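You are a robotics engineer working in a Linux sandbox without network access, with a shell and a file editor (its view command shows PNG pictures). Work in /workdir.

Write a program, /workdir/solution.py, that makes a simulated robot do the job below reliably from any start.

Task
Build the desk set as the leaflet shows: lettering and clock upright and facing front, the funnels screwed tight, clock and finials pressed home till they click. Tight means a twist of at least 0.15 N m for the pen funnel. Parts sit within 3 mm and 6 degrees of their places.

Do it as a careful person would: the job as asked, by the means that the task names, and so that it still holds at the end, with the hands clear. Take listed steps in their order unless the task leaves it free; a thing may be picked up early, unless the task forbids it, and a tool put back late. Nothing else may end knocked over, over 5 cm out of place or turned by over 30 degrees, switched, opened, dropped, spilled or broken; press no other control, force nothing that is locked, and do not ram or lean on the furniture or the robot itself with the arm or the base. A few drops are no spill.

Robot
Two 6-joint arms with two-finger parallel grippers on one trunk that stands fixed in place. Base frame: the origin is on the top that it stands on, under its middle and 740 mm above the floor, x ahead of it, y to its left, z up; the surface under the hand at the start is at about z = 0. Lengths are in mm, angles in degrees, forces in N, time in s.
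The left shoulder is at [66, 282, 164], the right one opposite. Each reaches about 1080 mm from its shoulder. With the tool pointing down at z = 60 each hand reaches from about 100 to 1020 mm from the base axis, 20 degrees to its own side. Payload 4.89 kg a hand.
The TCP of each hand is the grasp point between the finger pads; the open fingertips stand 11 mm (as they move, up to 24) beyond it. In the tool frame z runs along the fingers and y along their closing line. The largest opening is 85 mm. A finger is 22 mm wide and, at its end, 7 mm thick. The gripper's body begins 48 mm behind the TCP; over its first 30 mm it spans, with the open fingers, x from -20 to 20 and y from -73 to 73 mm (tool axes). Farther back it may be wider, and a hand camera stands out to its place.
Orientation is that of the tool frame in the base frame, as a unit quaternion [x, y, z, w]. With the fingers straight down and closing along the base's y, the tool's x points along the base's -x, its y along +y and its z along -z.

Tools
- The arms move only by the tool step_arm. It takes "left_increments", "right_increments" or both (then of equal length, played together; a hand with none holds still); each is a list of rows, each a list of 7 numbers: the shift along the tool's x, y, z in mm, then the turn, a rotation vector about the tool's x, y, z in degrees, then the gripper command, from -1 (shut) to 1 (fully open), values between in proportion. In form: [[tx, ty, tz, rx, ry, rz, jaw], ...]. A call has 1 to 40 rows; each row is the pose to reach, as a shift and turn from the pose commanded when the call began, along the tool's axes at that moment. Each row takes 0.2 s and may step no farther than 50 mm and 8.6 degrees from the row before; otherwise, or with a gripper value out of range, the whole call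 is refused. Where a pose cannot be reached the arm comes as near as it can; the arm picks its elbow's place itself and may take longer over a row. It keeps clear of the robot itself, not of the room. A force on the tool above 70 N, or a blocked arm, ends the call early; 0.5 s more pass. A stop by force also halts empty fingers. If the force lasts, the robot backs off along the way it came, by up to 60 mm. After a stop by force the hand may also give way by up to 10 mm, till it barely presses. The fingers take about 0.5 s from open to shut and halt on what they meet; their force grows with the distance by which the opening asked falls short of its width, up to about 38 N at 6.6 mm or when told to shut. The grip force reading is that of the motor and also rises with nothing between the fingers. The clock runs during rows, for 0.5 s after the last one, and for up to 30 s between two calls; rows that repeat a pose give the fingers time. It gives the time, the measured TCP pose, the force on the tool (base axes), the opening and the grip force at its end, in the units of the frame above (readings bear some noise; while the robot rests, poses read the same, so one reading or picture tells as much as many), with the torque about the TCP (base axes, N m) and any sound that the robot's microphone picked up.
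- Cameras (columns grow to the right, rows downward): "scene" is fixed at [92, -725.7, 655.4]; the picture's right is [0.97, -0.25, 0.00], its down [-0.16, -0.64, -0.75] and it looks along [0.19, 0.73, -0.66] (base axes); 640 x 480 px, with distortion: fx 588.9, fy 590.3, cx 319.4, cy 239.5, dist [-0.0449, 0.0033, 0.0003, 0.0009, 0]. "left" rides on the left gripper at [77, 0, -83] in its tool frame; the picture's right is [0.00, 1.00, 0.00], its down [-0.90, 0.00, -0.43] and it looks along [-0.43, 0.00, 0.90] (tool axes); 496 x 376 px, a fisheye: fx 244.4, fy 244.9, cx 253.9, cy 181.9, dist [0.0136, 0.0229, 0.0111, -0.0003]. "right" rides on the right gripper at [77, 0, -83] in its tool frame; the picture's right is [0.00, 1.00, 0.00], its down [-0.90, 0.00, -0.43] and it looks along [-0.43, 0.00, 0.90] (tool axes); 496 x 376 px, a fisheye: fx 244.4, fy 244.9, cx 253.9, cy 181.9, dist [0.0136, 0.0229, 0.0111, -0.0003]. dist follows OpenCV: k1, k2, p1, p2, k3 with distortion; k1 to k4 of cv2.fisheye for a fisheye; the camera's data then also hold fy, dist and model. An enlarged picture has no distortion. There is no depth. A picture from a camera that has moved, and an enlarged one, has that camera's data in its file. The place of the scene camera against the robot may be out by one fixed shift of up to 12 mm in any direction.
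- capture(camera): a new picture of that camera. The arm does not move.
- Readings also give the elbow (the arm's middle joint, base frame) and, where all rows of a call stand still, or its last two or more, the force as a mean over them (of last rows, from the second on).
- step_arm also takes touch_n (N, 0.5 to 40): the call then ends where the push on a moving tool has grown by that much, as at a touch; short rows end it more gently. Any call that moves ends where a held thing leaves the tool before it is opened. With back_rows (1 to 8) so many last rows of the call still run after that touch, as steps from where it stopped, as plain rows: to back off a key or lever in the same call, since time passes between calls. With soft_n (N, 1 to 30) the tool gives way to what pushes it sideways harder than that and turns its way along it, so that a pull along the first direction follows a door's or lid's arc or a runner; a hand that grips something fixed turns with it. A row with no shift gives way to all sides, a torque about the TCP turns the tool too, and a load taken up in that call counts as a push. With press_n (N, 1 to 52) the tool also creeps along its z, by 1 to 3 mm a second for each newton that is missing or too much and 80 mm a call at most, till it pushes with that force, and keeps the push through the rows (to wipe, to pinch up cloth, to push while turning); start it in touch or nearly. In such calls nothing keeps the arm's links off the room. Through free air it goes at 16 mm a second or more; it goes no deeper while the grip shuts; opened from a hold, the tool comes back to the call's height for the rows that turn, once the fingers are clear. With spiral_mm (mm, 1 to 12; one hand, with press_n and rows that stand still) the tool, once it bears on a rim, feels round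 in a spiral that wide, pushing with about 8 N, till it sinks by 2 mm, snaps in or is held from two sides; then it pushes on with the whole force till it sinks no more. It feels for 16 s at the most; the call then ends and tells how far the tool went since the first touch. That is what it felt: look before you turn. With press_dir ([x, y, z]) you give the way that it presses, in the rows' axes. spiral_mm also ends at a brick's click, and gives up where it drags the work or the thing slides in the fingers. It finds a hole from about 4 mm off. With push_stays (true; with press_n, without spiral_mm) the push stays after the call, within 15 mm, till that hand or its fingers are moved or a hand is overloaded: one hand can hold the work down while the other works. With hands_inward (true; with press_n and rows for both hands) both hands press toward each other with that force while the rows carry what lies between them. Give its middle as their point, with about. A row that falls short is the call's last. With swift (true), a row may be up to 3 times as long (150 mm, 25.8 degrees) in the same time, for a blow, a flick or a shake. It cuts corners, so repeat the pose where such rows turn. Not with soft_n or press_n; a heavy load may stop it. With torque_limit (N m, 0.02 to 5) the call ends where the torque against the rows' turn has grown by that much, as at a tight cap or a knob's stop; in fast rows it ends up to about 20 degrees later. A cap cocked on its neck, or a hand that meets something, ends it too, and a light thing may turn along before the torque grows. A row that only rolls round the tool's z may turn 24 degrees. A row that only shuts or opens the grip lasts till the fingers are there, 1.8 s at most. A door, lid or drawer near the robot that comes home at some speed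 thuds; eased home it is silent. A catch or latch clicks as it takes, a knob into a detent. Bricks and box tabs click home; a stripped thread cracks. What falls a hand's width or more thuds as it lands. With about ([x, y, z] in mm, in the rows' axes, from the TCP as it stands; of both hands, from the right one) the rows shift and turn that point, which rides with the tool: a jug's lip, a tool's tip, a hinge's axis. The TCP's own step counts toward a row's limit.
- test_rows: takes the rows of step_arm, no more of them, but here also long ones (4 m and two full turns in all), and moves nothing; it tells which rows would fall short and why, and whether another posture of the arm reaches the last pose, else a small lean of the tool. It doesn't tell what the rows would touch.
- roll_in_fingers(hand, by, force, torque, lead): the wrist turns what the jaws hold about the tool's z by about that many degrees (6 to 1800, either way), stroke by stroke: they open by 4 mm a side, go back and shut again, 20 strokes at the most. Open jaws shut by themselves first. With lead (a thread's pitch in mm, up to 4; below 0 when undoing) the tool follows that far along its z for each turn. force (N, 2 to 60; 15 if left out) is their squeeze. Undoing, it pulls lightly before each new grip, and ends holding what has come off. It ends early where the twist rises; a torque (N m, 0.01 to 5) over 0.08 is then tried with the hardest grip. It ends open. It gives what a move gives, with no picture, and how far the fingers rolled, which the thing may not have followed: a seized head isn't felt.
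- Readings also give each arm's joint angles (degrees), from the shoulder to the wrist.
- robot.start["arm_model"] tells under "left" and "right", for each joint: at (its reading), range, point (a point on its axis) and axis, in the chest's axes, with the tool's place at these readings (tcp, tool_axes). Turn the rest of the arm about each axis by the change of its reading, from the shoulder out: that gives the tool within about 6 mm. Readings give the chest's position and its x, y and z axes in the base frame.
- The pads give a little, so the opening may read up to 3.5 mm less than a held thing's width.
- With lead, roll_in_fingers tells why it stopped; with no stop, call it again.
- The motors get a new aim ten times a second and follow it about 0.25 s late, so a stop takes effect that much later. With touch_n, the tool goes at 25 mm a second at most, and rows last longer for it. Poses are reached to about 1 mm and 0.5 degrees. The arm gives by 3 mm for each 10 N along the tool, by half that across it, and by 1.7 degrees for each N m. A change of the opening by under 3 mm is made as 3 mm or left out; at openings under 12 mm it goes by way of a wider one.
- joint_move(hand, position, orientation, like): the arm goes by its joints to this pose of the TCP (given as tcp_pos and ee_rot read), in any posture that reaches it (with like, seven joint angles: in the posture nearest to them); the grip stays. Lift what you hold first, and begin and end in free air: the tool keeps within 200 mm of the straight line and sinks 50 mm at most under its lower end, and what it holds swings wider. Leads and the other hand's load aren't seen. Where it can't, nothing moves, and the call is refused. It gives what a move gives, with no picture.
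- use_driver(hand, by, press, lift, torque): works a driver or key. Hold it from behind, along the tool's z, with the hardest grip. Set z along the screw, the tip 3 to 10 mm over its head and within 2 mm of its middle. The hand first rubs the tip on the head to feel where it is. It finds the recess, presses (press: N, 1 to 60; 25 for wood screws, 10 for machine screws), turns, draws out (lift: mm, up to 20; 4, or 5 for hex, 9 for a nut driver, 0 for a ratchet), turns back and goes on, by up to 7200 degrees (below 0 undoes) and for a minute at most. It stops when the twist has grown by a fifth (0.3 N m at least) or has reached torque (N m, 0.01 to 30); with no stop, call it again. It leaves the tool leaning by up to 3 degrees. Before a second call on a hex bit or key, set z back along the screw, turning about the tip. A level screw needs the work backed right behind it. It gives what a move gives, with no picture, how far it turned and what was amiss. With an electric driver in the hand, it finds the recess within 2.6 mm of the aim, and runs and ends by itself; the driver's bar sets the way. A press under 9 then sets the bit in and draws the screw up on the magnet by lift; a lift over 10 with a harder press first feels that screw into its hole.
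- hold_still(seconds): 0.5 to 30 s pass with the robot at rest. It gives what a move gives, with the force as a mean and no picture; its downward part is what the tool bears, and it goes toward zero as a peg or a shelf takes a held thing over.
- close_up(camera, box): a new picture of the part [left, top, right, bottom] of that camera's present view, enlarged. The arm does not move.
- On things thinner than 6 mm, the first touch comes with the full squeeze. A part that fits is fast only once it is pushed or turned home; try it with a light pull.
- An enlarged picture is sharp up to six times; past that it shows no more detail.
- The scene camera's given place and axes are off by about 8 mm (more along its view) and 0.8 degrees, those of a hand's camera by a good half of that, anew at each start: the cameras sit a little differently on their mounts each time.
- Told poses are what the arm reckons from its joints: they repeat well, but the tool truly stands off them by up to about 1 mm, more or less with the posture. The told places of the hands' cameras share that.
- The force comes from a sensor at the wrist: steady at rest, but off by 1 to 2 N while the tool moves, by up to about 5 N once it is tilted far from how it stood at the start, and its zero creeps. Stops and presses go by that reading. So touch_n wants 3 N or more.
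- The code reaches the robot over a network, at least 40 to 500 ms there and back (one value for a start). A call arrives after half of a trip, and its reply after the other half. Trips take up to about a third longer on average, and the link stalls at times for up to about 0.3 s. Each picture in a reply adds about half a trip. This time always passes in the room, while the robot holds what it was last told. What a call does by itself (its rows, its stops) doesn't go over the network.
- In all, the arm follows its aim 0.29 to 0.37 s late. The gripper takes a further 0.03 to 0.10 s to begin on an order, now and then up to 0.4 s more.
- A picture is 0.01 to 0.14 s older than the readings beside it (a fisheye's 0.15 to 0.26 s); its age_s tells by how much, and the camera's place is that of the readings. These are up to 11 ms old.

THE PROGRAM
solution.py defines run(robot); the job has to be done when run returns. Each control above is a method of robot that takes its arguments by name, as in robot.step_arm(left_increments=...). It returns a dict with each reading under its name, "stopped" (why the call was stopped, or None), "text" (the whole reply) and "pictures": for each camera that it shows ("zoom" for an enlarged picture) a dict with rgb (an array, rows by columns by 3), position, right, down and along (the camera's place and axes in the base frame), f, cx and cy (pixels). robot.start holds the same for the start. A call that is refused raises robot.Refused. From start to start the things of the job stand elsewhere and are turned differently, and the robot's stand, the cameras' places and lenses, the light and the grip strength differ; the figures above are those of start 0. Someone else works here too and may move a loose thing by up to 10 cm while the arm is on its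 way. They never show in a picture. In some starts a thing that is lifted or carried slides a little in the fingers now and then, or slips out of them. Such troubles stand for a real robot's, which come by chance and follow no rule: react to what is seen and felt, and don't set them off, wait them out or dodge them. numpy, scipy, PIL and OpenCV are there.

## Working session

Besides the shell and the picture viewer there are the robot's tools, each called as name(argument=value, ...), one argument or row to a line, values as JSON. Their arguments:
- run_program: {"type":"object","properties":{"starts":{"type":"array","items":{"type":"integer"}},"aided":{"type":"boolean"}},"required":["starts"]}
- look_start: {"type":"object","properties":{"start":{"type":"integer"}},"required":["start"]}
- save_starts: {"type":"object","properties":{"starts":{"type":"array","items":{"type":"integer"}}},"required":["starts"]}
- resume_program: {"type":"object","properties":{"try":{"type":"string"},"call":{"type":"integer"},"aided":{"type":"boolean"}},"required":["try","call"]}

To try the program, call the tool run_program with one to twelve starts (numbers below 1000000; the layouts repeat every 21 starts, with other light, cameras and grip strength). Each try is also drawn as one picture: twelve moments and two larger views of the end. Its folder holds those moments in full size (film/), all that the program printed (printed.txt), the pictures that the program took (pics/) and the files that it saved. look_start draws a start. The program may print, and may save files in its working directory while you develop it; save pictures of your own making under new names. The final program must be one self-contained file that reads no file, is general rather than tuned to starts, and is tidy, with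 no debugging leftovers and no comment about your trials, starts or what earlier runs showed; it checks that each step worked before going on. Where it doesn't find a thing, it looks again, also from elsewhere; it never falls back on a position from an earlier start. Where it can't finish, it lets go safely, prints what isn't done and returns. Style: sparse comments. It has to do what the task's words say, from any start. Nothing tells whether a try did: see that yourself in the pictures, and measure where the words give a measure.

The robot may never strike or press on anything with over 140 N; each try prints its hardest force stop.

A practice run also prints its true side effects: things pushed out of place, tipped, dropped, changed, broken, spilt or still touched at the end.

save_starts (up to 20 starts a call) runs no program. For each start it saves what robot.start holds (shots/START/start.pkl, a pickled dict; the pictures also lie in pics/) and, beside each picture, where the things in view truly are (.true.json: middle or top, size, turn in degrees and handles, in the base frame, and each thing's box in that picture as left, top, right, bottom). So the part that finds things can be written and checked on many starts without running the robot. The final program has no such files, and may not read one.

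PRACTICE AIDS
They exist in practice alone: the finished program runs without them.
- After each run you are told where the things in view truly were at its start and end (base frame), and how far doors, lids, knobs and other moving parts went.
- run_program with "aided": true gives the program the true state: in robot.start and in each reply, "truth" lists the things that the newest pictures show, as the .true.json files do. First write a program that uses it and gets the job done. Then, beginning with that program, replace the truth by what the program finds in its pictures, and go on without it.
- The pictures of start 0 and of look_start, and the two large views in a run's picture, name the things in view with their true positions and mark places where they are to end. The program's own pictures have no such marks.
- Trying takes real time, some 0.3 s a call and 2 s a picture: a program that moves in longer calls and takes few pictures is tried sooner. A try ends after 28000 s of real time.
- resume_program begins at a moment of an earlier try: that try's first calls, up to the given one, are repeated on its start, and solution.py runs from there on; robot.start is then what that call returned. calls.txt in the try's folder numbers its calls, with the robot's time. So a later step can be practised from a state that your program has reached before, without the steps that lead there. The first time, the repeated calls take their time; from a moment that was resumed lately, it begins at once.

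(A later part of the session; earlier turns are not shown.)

```bash
cd /workdir && awk '$1>=300 && $1<=400' runs/039_start37/log.txt | cut -c1-220; echo; awk '$1>=1300 && $1<=1530' runs/039_start37/log.txt | cut -c1-200
```

```text
 301   examined clock left [0.99] [-0.04 -0.14 -0.53]
 301   at [529.48 468.89   8.27] axis [0. 0. 1.] yaw 163.9 share 0.99 True
 301 clock left cost 55 tilt 0 to [494. 360.   0.]
 322   pre-grasp [-0.15 -0.23 -0.08  0.03 -0.03  0.04] share 0.99
 325   feel None left 0.05 off [ 0.02  0.81 -0.09 -0.24  0.02 -0.27] F [-0.4  0.2  0.3] 
 327   width 44.5 42.6 F [-0.2 -0.1  0.5]
 329 ckpt 153 held clock
 334   load [ 0.36 -0.41 -0.13  0.02  0.11 -0.16] shares [0.88 0.82] 44.5
 337   feel None left 0.19 off [ 0.22  0.69 -0.21  0.02 -0.27  0.19] F [0.  0.6 1.2] 
 340 ckpt 159 clock
 350   examined clock left [1.0] [-0.49 -0.01 -0.12]
 350   at [493.38 360.69   8.36] axis [0. 0. 1.] yaw -120.4 share 0.99 True
 350 clock left cost 29 tilt 63 to place
 359     reply the left wrist leant on something, up to 53 N 
 359     reply hardest press of base, trunk or arm so far 51 N
 359     reply stops so far 1
 359 Trying again: the left hand was stopped on its way: stopped in row 13 (left hand): the arm was blocked (hand on something outside); the commanded pose is now the measured one.
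 359 ckpt 164 clock
 368     reply the left wrist leant on something, up to 11 N 
 368     reply hardest press of base, trunk or arm so far 51 N
 368     reply stops so far 1
 370     reply stops so far 1
 370     reply hardest press of base, trunk or arm so far 51 N
 370   examined clock left [1.0] [-0.16 -0.15 -0.25]
 370   at [493.18 360.52   8.2 ] axis [0. 0. 1.] yaw -120.4 share 0.99 True
 370 clock left cost 44 tilt 63 to place
 378     reply hardest press of base, trunk or arm so far 54 N
 378     reply stops so far 2
 378     reply the left wrist leant on something, up to 55 N 
 378 Trying again: the left hand was stopped on its way: stopped in row 14 (left hand): the arm was blocked (hand on something outside); the commanded pose is now the measured one.
 378 ckpt 169 clock
 388     reply hardest press of base, trunk or arm so far 54 N
 388     reply the left wrist leant on something, up to 13 N 
 388     reply stops so far 2
 392     reply stops so far 2
 392     reply hardest press of base, trunk or arm so far 54 N
 394     reply stops so far 2
 394     reply hardest press of base, trunk or arm so far 54 N
 394   examined clock left [1.0] [ 0.25 -0.07  0.09]
 394   at [493.45 360.46   8.33] axis [-0. -0.  1.] yaw -120.3 share 1.00 True
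 394 clock left cost 53 tilt 0 to [494. 360.   0.]

1304     reply hardest press of base, trunk or arm so far 54 N
1304     reply stops so far 2
1307     reply hardest press of base, trunk or arm so far 54 N
1307     reply stops so far 2
1310     reply stops so far 2
1310     reply hardest press of base, trunk or arm so far 54 N
1311     reply stops so far 2
1311     reply hardest press of base, trunk or arm so far 54 N
1311   examined funnel left [0.97, 0.96, 0.97, 0.96] [ 4.31 -5.82  3.41]
1311   at [429.48 -68.16  22.94] axis [-0.67 -0.74  0.04] yaw 47.9 share 0.96 True
1311 funnel left cost 38 tilt 45 to [ 416. -160.    0.]
1319     reply stops so far 2
1319     reply hardest press of base, trunk or arm so far 54 N
1319   pre-grasp [-0.38 -0.3  -0.35  0.09 -0.64 -0.  ] share 0.94
1320     reply stops so far 2
1320     reply hardest press of base, trunk or arm so far 54 N
1323     reply hardest press of base, trunk or arm so far 54 N
1323     reply stops so far 2
1323   feel None left 0.13 off [ 0.07  0.07 -0.13 -0.35  0.02 -0.04] F [-0.4  0.2  0.6] 
1324     reply stops so far 2
1324     reply hardest press of base, trunk or arm so far 54 N
1324   width 22.8 43.4 F [-0.4  0.2  1.3]
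1326     reply hardest press of base, trunk or arm so far 54 N
1326     reply stops so far 2
1326 ckpt 565 held funnel
1331     reply stops so far 2
1331     reply hardest press of base, trunk or arm so far 54 N
1331   load [-0.49 -0.14  2.16 -0.25  4.51 -0.03] shares [0.88 0.9  0.78] 22.8
1331 Trying again: the funnel slid in the fingers.
1333     reply stops so far 2
1333     reply hardest press of base, trunk or arm so far 54 N
1333 ckpt 568 funnel
1333 ckpt 568 held funnel
1337     reply hardest press of base, trunk or arm so far 54 N
1337     reply stops so far 2
1338     reply stops so far 2
1338     reply hardest press of base, trunk or arm so far 54 N
1338   base [ 0.83 -0.14 -0.45  0.01  0.02 -0.21] share 0.68
1340     reply stops so far 2
1340     reply hardest press of base, trunk or arm so far 54 N
1340   load [-0.06 -0.06  0.07 -0.   -0.    0.  ] shares [0.93 0.85] 22.8
1340   base [-0.16 -0.09  0.12  0.   -0.   -0.03] share 0.68
1342     reply stops so far 2
1342     reply hardest press of base, trunk or arm so far 54 N
1342   above [ 0.53 -0.24 -0.15 -0.13 -0.24 -0.02]
1344     reply stops so far 2
1344     reply hardest press of base, trunk or arm so far 54 N
1344   above [ 0.01 -0.35  0.2   0.04  0.2   0.17]
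1346     reply stops so far 2
1346     reply hardest press of base, trunk or arm so far 54 N
1346   slid None False short 7.16 [ 4.44 -0.27 -5.62 -0.01  0.79  0.1 ] F [1.5 2.  7.5] 
1349     reply stops so far 2
1349     reply hardest press of base, trunk or arm so far 54 N
1349   slid None False short 7.16 [ 4.54 -0.3  -5.53  0.04  0.88  0.12] F [1.  2.2 7.3] 
1357     reply the left tool went since the first touch [-0.4, 2.4, -4.5]
1357     reply hardest press of base, trunk or arm so far 54 N
1357     reply stops so far 2
1357   slid stopped in row 8 (left hand): it sank and bears again, or is held from two sides; the commanded pose is now the measured one True short 2.66 [ 3.46  0.35 -0.54  0.25  0.86 -0.9 ] F [0.2 1.
1370     reply strokes 2
1370     reply hardest press of base, trunk or arm so far 54 N
1370     reply fingers rolled 0.0
1370     reply stops so far 2
1370   roll the twist at the wrist rose to the torque asked for [ 3.28 -0.03 -1.61 -0.59  1.24  0.83] 34.8
1387     reply strokes 3
1387     reply hardest press of base, trunk or arm so far 54 N
1387     reply fingers rolled -151.0
1387     reply stops so far 2
1387   roll it has come off its thread and is still held [ -13.25   -5.82  -10.84   -1.63   -0.77 -152.47] 22.8
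1388     reply stops so far 2
1388     reply hardest press of base, trunk or arm so far 54 N
1390     reply hardest press of base, trunk or arm so far 54 N
1390     reply stops so far 2
1390 Trying again: the funnel did not come tight on its seat.
1392     reply stops so far 2
1392     reply hardest press of base, trunk or arm so far 54 N
1392 ckpt 584 funnel
1392 ckpt 584 held funnel
1398     reply hardest press of base, trunk or arm so far 54 N
1398     reply stops so far 2
1402     reply stops so far 2
1402     reply hardest press of base, trunk or arm so far 54 N
1402   base [-0.53 -3.57 -0.45  0.01  0.02 -1.45] share 0.85
1404     reply stops so far 2
1404     reply hardest press of base, trunk or arm so far 54 N
1404   load [ 0.87  0.19 -0.79  0.02  0.    0.  ] shares [0.87 0.69 0.25] 22.8
1404   base [-0.18  0.38  0.21  0.   -0.    0.02] share 0.83
1406     reply stops so far 2
1406     reply hardest press of base, trunk or arm so far 54 N
1406   above [ 0.48  0.18 -0.05 -0.13 -0.2  -0.03]
1408     reply stops so far 2
1408     reply hardest press of base, trunk or arm so far 54 N
1408   above [-0.77 -0.36 -0.07 -0.04  0.29  0.12]
1410     reply stops so far 2
1410     reply hardest press of base, trunk or arm so far 54 N
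1410   slid None False short 7.05 [ 3.48 -0.16 -6.3   0.78  0.66  0.04] F [1.1 1.6 7. ] 
1413     reply stops so far 2
1413     reply hardest press of base, trunk or arm so far 54 N
1413   slid None False short 7.05 [ 3.49 -0.38 -6.29  0.63  0.62 -0.01] F [1.5 1.5 7. ] 
1422     reply the left tool went since the first touch [1.0, -1.4, -4.7]
1422     reply hardest press of base, trunk or arm so far 54 N
1422     reply stops so far 2
1422   slid stopped in row 8 (left hand): it sank and bears again, or is held from two sides; the commanded pose is now the measured one True short 2.25 [-0.8  -0.09 -3.64  0.15  0.7   0.25] F [1.7 2.
1439     reply strokes 2
1439     reply hardest press of base, trunk or arm so far 54 N
1439     reply fingers rolled 0.0
1439     reply stops so far 2
1439   roll the twist at the wrist rose to the torque asked for [-0.73 -0.52 -5.82 -0.79  0.41  0.83] 54.3
1456     reply strokes 3
1456     reply hardest press of base, trunk or arm so far 54 N
1456     reply fingers rolled -151.0
1456     reply stops so far 2
1456   roll it has come off its thread and is still held [ -23.7    -9.92  -19.75   -0.46    0.05 -151.55] 22.4
1457     reply stops so far 2
1457     reply hardest press of base, trunk or arm so far 54 N
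1460     reply hardest press of base, trunk or arm so far 54 N
1460     reply stops so far 2
1460 Trying again: the funnel did not come tight on its seat.
1461     reply stops so far 2
1461     reply hardest press of base, trunk or arm so far 54 N
1461 ckpt 600 funnel
1461 ckpt 600 held funnel
1465     reply hardest press of base, trunk or arm so far 54 N
1465     reply stops so far 2
1467     reply stops so far 2
1467     reply hardest press of base, trunk or arm so far 54 N
1467   load [ 1.77 -0.02 -0.24  0.   -0.    0.  ] shares [1.   0.92 0.9 ] 22.4
1469     reply stops so far 2
1469     reply hardest press of base, trunk or arm so far 54 N
1471     reply hardest press of base, trunk or arm so far 54 N
1471     reply stops so far 2
1471   feel None left 0.35 off [ 0.61 -0.01  0.05 -0.12 -0.02  0.04] F [ 0.6  2.9 -1.3] 
1472     reply stops so far 2
1472     reply hardest press of base, trunk or arm so far 54 N
1474     reply stops so far 2
1474     reply hardest press of base, trunk or arm so far 54 N
1474 ckpt 607 funnel
1478     reply stops so far 2
1478     reply hardest press of base, trunk or arm so far 54 N
1483     reply hardest press of base, trunk or arm so far 54 N
1483     reply stops so far 2
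1486     reply hardest press of base, trunk or arm so far 54 N
1486     reply stops so far 2
1488     reply hardest press of base, trunk or arm so far 54 N
1488     reply stops so far 2
1489     reply hardest press of base, trunk or arm so far 54 N
1489     reply stops so far 2
1489   examined funnel right [0.01, 0.84, 0.84] [-13.76   2.54   0.4 ]
1489   at [141.64  24.78  30.27] axis [-0.01  0.    1.  ] yaw 1.2 share 0.88 True
1489 funnel right cost 8 tilt 0 to place
1497     reply hardest press of base, trunk or arm so far 54 N
1497     reply stops so far 2
1499     reply hardest press of base, trunk or arm so far 54 N
1499     reply stops so far 2
1499   pre-grasp [ 1.12 -0.05  0.74 -0.09 -0.03  0.33] share 0.88
1500     reply hardest press of base, trunk or arm so far 54 N
1500     reply stops so far 2
1503     reply hardest press of base, trunk or arm so far 54 N
1503     reply stops so far 2
1503   feel None left -0.02 off [-0.   -0.17  0.01 -0.25 -0.14  0.06] F [ 0.8  1.2 -0.1] 
1504     reply hardest press of base, trunk or arm so far 54 N
1504     reply stops so far 2
1504   width 23.1 42.9 F [0.4 0.9 0.5]
1506     reply hardest press of base, trunk or arm so far 54 N
1506     reply stops so far 2
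1506 ckpt 622 held funnel
1510     reply hardest press of base, trunk or arm so far 54 N
1510     reply stops so far 2
1512     reply stops so far 2
1512     reply hardest press of base, trunk or arm so far 54 N
1515     reply hardest press of base, trunk or arm so far 54 N
1515     reply stops so far 2
1515   base [-1.28  0.52  0.65  0.   -0.01  0.09] share 0.86
1517     reply hardest press of base, trunk or arm so far 54 N
1517     reply stops so far 2
1517   load [-0.5  -0.54 -0.05 -0.    0.09  0.  ] shares [0.61 0.55] 23.1
1517   base [-0.14 -0.28  0.56  0.   -0.01  0.16] share 0.79
1519     reply hardest press of base, trunk or arm so far 54 N
1519     reply stops so far 2
1519   above [-0.08  0.26  0.63 -0.3  -0.18 -0.04]
1520     reply hardest press of base, trunk or arm so far 54 N
1520     reply stops so far 2
1520   above [-0.28  0.32 -0.27 -0.12  0.54 -0.04]
1523     reply hardest press of base, trunk or arm so far 54 N
1523     reply stops so far 2
1523   slid None False short 4.77 [-0.19 -0.44 -4.77 -0.07  0.28 -0.04] F [0.4 2.8 6.9] 
```

```bash
cd /workdir && awk '$1>=1080 && $1<=1145' runs/039_start12/log.txt | cut -c1-220; echo; awk '($1>=620 && $1<=700) || ($1>=825 && $1<=900)' runs/039_start12/log.txt | cut -c1-200; grep found runs/039_start12/log.txt | cut -c1-700
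```

```text
1092   examined funnel left [0.77, 0.76, 0.77, 0.43] [-0.05 -0.97 -0.7 ]
1092   at [ 335.4  -236.87   23.3 ] axis [-0.85 -0.53  0.04] yaw 32.2 share 0.79 True
1092 funnel left cost 42 tilt 55 to [ 468. -290.    0.]
1105   pre-grasp [ 0.    0.03 -0.29 -0.1  -0.54 -0.01] share 0.81
1109   feel None left 0.22 off [ 0.16  0.2  -0.22 -0.09  0.08 -0.05] F [ 0.8 -2.  -0.4] 
1110   width 22.8 31.8 F [ 1.6 -2.   0.7]
1113 ckpt 512 held funnel
1119     reply stops so far 1, the hardest at 70 N
1119 Trying again: the left hand was stopped on its way: stopped in row 23 (left hand): the force on the tool passed its limit at 70 N (the readings are from after the stop); the commanded pose is now the measured one.
1120     reply stops so far 1, the hardest at 70 N
1120 ckpt 514 funnel
1120 ckpt 514 held funnel
1127     reply stops so far 1, the hardest at 70 N
1127   base [-0.63  0.48  0.01 -0.02  0.01 -0.79] share 0.90
1129     reply stops so far 1, the hardest at 70 N
1129   load [ -5.65  -0.21  -6.57  -0.61 -56.14   1.05] shares [0.11 0.04 0.55] 22.8
1129 Trying again: the funnel slid in the fingers.
1131     reply stops so far 1, the hardest at 70 N
1131 ckpt 519 funnel
1135     reply stops so far 1, the hardest at 70 N
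1139     reply stops so far 1, the hardest at 70 N
1140     reply stops so far 1, the hardest at 70 N
1142     reply stops so far 1, the hardest at 70 N
1142 Trying again: the funnel had to be put down.
1144     reply stops so far 1, the hardest at 70 N

 625   examined finial left [1.0, 1.0, 0.99, 1.0] [ 1.09  0.4  -0.46]
 625   at [ 130.86 -133.44    7.58] axis [ 0.48 -0.87 -0.05] yaw -61.2 share 1.00 True
 625 finial left cost 32 tilt 45 to [ 130. -134.    0.]
 631   pre-grasp [ 0.11  0.27  0.15  0.06 -0.03 -0.  ] share 1.00
 635   feel None left -0.42 off [-0.01  0.49  0.41 -0.11  0.01  0.16] F [ 0.9 -2.3  0.1] snap
 636   width 15.2 31.7 F [ 1.  -2.2  0. ]
 638 ckpt 321 held finial
 648   load [ 1.01 -0.25  0.39  0.03 -0.02 -0.03] shares [0.69 0.64] 15.2
 652   feel stopped in row 5 (left hand): the force on the tool changed by as much as was asked; the commanded pose now lies on the row's line, as far along as the tool got left 1.39 off [-1.   -0.51 
 654 ckpt 329 finial
 665   examined finial left [0.35, 0.39, 0.15] [ 0.57 -0.39  1.17]
 665 Trying again: the finial is not where it was.
 696   base [-0.2   0.59  0.13  0.   -0.    0.07] share 0.93
 696   verify cased clock [-0.06 -0.11 -0.35 -0.26 -0.22  0.32] share 0.66 cover 0.25
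 696   verify pillar [-0.1   0.01 -0.    0.14 -0.64  0.07] share 0.33 cover None
 699   base [-0.33  0.4   0.02 -0.01 -0.    0.14] share 0.84
 699   verify pillar [-0.82 -0.21 -0.14 -0.38  1.04 -1.06] share 0.70 cover 0.5
 699   verify pillar [-0.42  0.33 -0.81 -0.16 -0.26  0.08] share 0.95 cover 0.55
 841   examined rosette left [0.99] [-0.07 -0.09  0.56]
 841   at [ 132.05 -289.93    4.68] axis [ 0. -0.  1.] yaw -15.2 share 0.99 True
 841 rosette left cost 9 tilt 0 to place
 844   pre-grasp [ 0.11 -0.13  0.14 -0.01  0.   -0.03] share 0.99
 847   feel None left 3.07 off [ 0.11  0.26 -3.06 -0.14  0.22  0.32] F [0.4 0.  0. ] 
 849 Trying again: a finger met something at the rosette.
 849 ckpt 431 rosette
 863   examined rosette left [1.0] [-0.06 -0.08 -0.14]
 863   at [ 132.08 -290.22    4.59] axis [0. 0. 1.] yaw -15.1 share 1.00 True
 863 rosette left cost 15 tilt 0 to place
 865   pre-grasp [ 0.12  0.09  0.07 -0.03 -0.01  0.05] share 1.00
 869   feel stopped in row 6 (left hand): the force on the tool changed by as much as was asked; the commanded pose now lies on the row's line, as far along as the tool got left 4.41 off [-0.13 -0.15 
 870 Trying again: a finger met something at the rosette.
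 870 ckpt 442 rosette
 885   examined rosette left [0.99] [-0.14 -0.05 -0.44]
 885   at [ 132.13 -290.18    4.37] axis [-0.  0.  1.] yaw -15.6 share 0.99 True
 885 rosette left cost 15 tilt 0 to place
 888   pre-grasp [-0.24  0.03  0.07 -0.02 -0.01  0.46] share 0.99
 891   feel None left 0.84 off [-0.38  0.04 -0.84 -0.11 -0.38 -0.06] F [ 0.5 -0.1 -0.1] 
 893   width 31.6 32.3 F [0.6 0.  0.5]
 895 ckpt 454 held rosette
  98 found [('base', 291, -61, 20), ('rack', 172, 181, 18), ('sign', 172, 181, 41), ('pillar', 109, 230, 51), ('pillar', 93, 177, 51), ('pen', 251, 183, 81), ('pen', 237, 131, 81), ('board', 263, -283, 6), ("neighbour's work", 272, -520, 18), ("neighbour's work", 276, 648, 18), ('leaflet', 478, -90, 42), ('clock case', 87, -158, 10), ('rosette', 132, -290, 4), ('finial', 186, -296, 19), ('finial', 195, -257, 24), ('rosette', 258, -237, 16), ('clock', 371, -395, 9), ('funnel', 335, -313, 41), ('funnel', 338, -241, 15)] missing []
 701 found [('base', 291, -61, 20), ('rack', 172, 181, 18), ('pen', 252, 182, 81), ('pen', 237, 131, 81), ('board', 265, -282, 6), ("neighbour's work", 268, -524, 18), ("neighbour's work", 276, 648, 18), ('leaflet', 478, -90, 42), ('finial', 113, -219, 13), ('rosette', 132, -290, 4), ('rosette', 258, -238, 16), ('funnel', 335, -313, 42), ('funnel', 338, -241, 15)] missing []
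1183 found [('base', 291, -62, 19), ('rack', 172, 181, 18), ('pen', 252, 183, 81), ('pen', 237, 131, 81), ('board', 264, -282, 6), ("neighbour's work", 268, -520, 18), ("neighbour's work", 276, 648, 18), ('leaflet', 478, -90, 42), ('funnel', 136, -110, 12)] missing []
```

```bash
cd /workdir; ls; wc -l dev/p*.py
```

```text
dev
pics
py
runs
shots
solution.py
start0
tab.py
    55 dev/p0_dbg.py
    96 dev/p1_core.py
   229 dev/p2_arm.py
   102 dev/p3_view.py
   239 dev/p4_kinds.py
   223 dev/p4_sight.py
   233 dev/p4_tfind.py
   183 dev/p5_space.py
   285 dev/p6_plan.py
   800 dev/p7_work.py
     5 dev/p8_dbg.py
  2450 total
```

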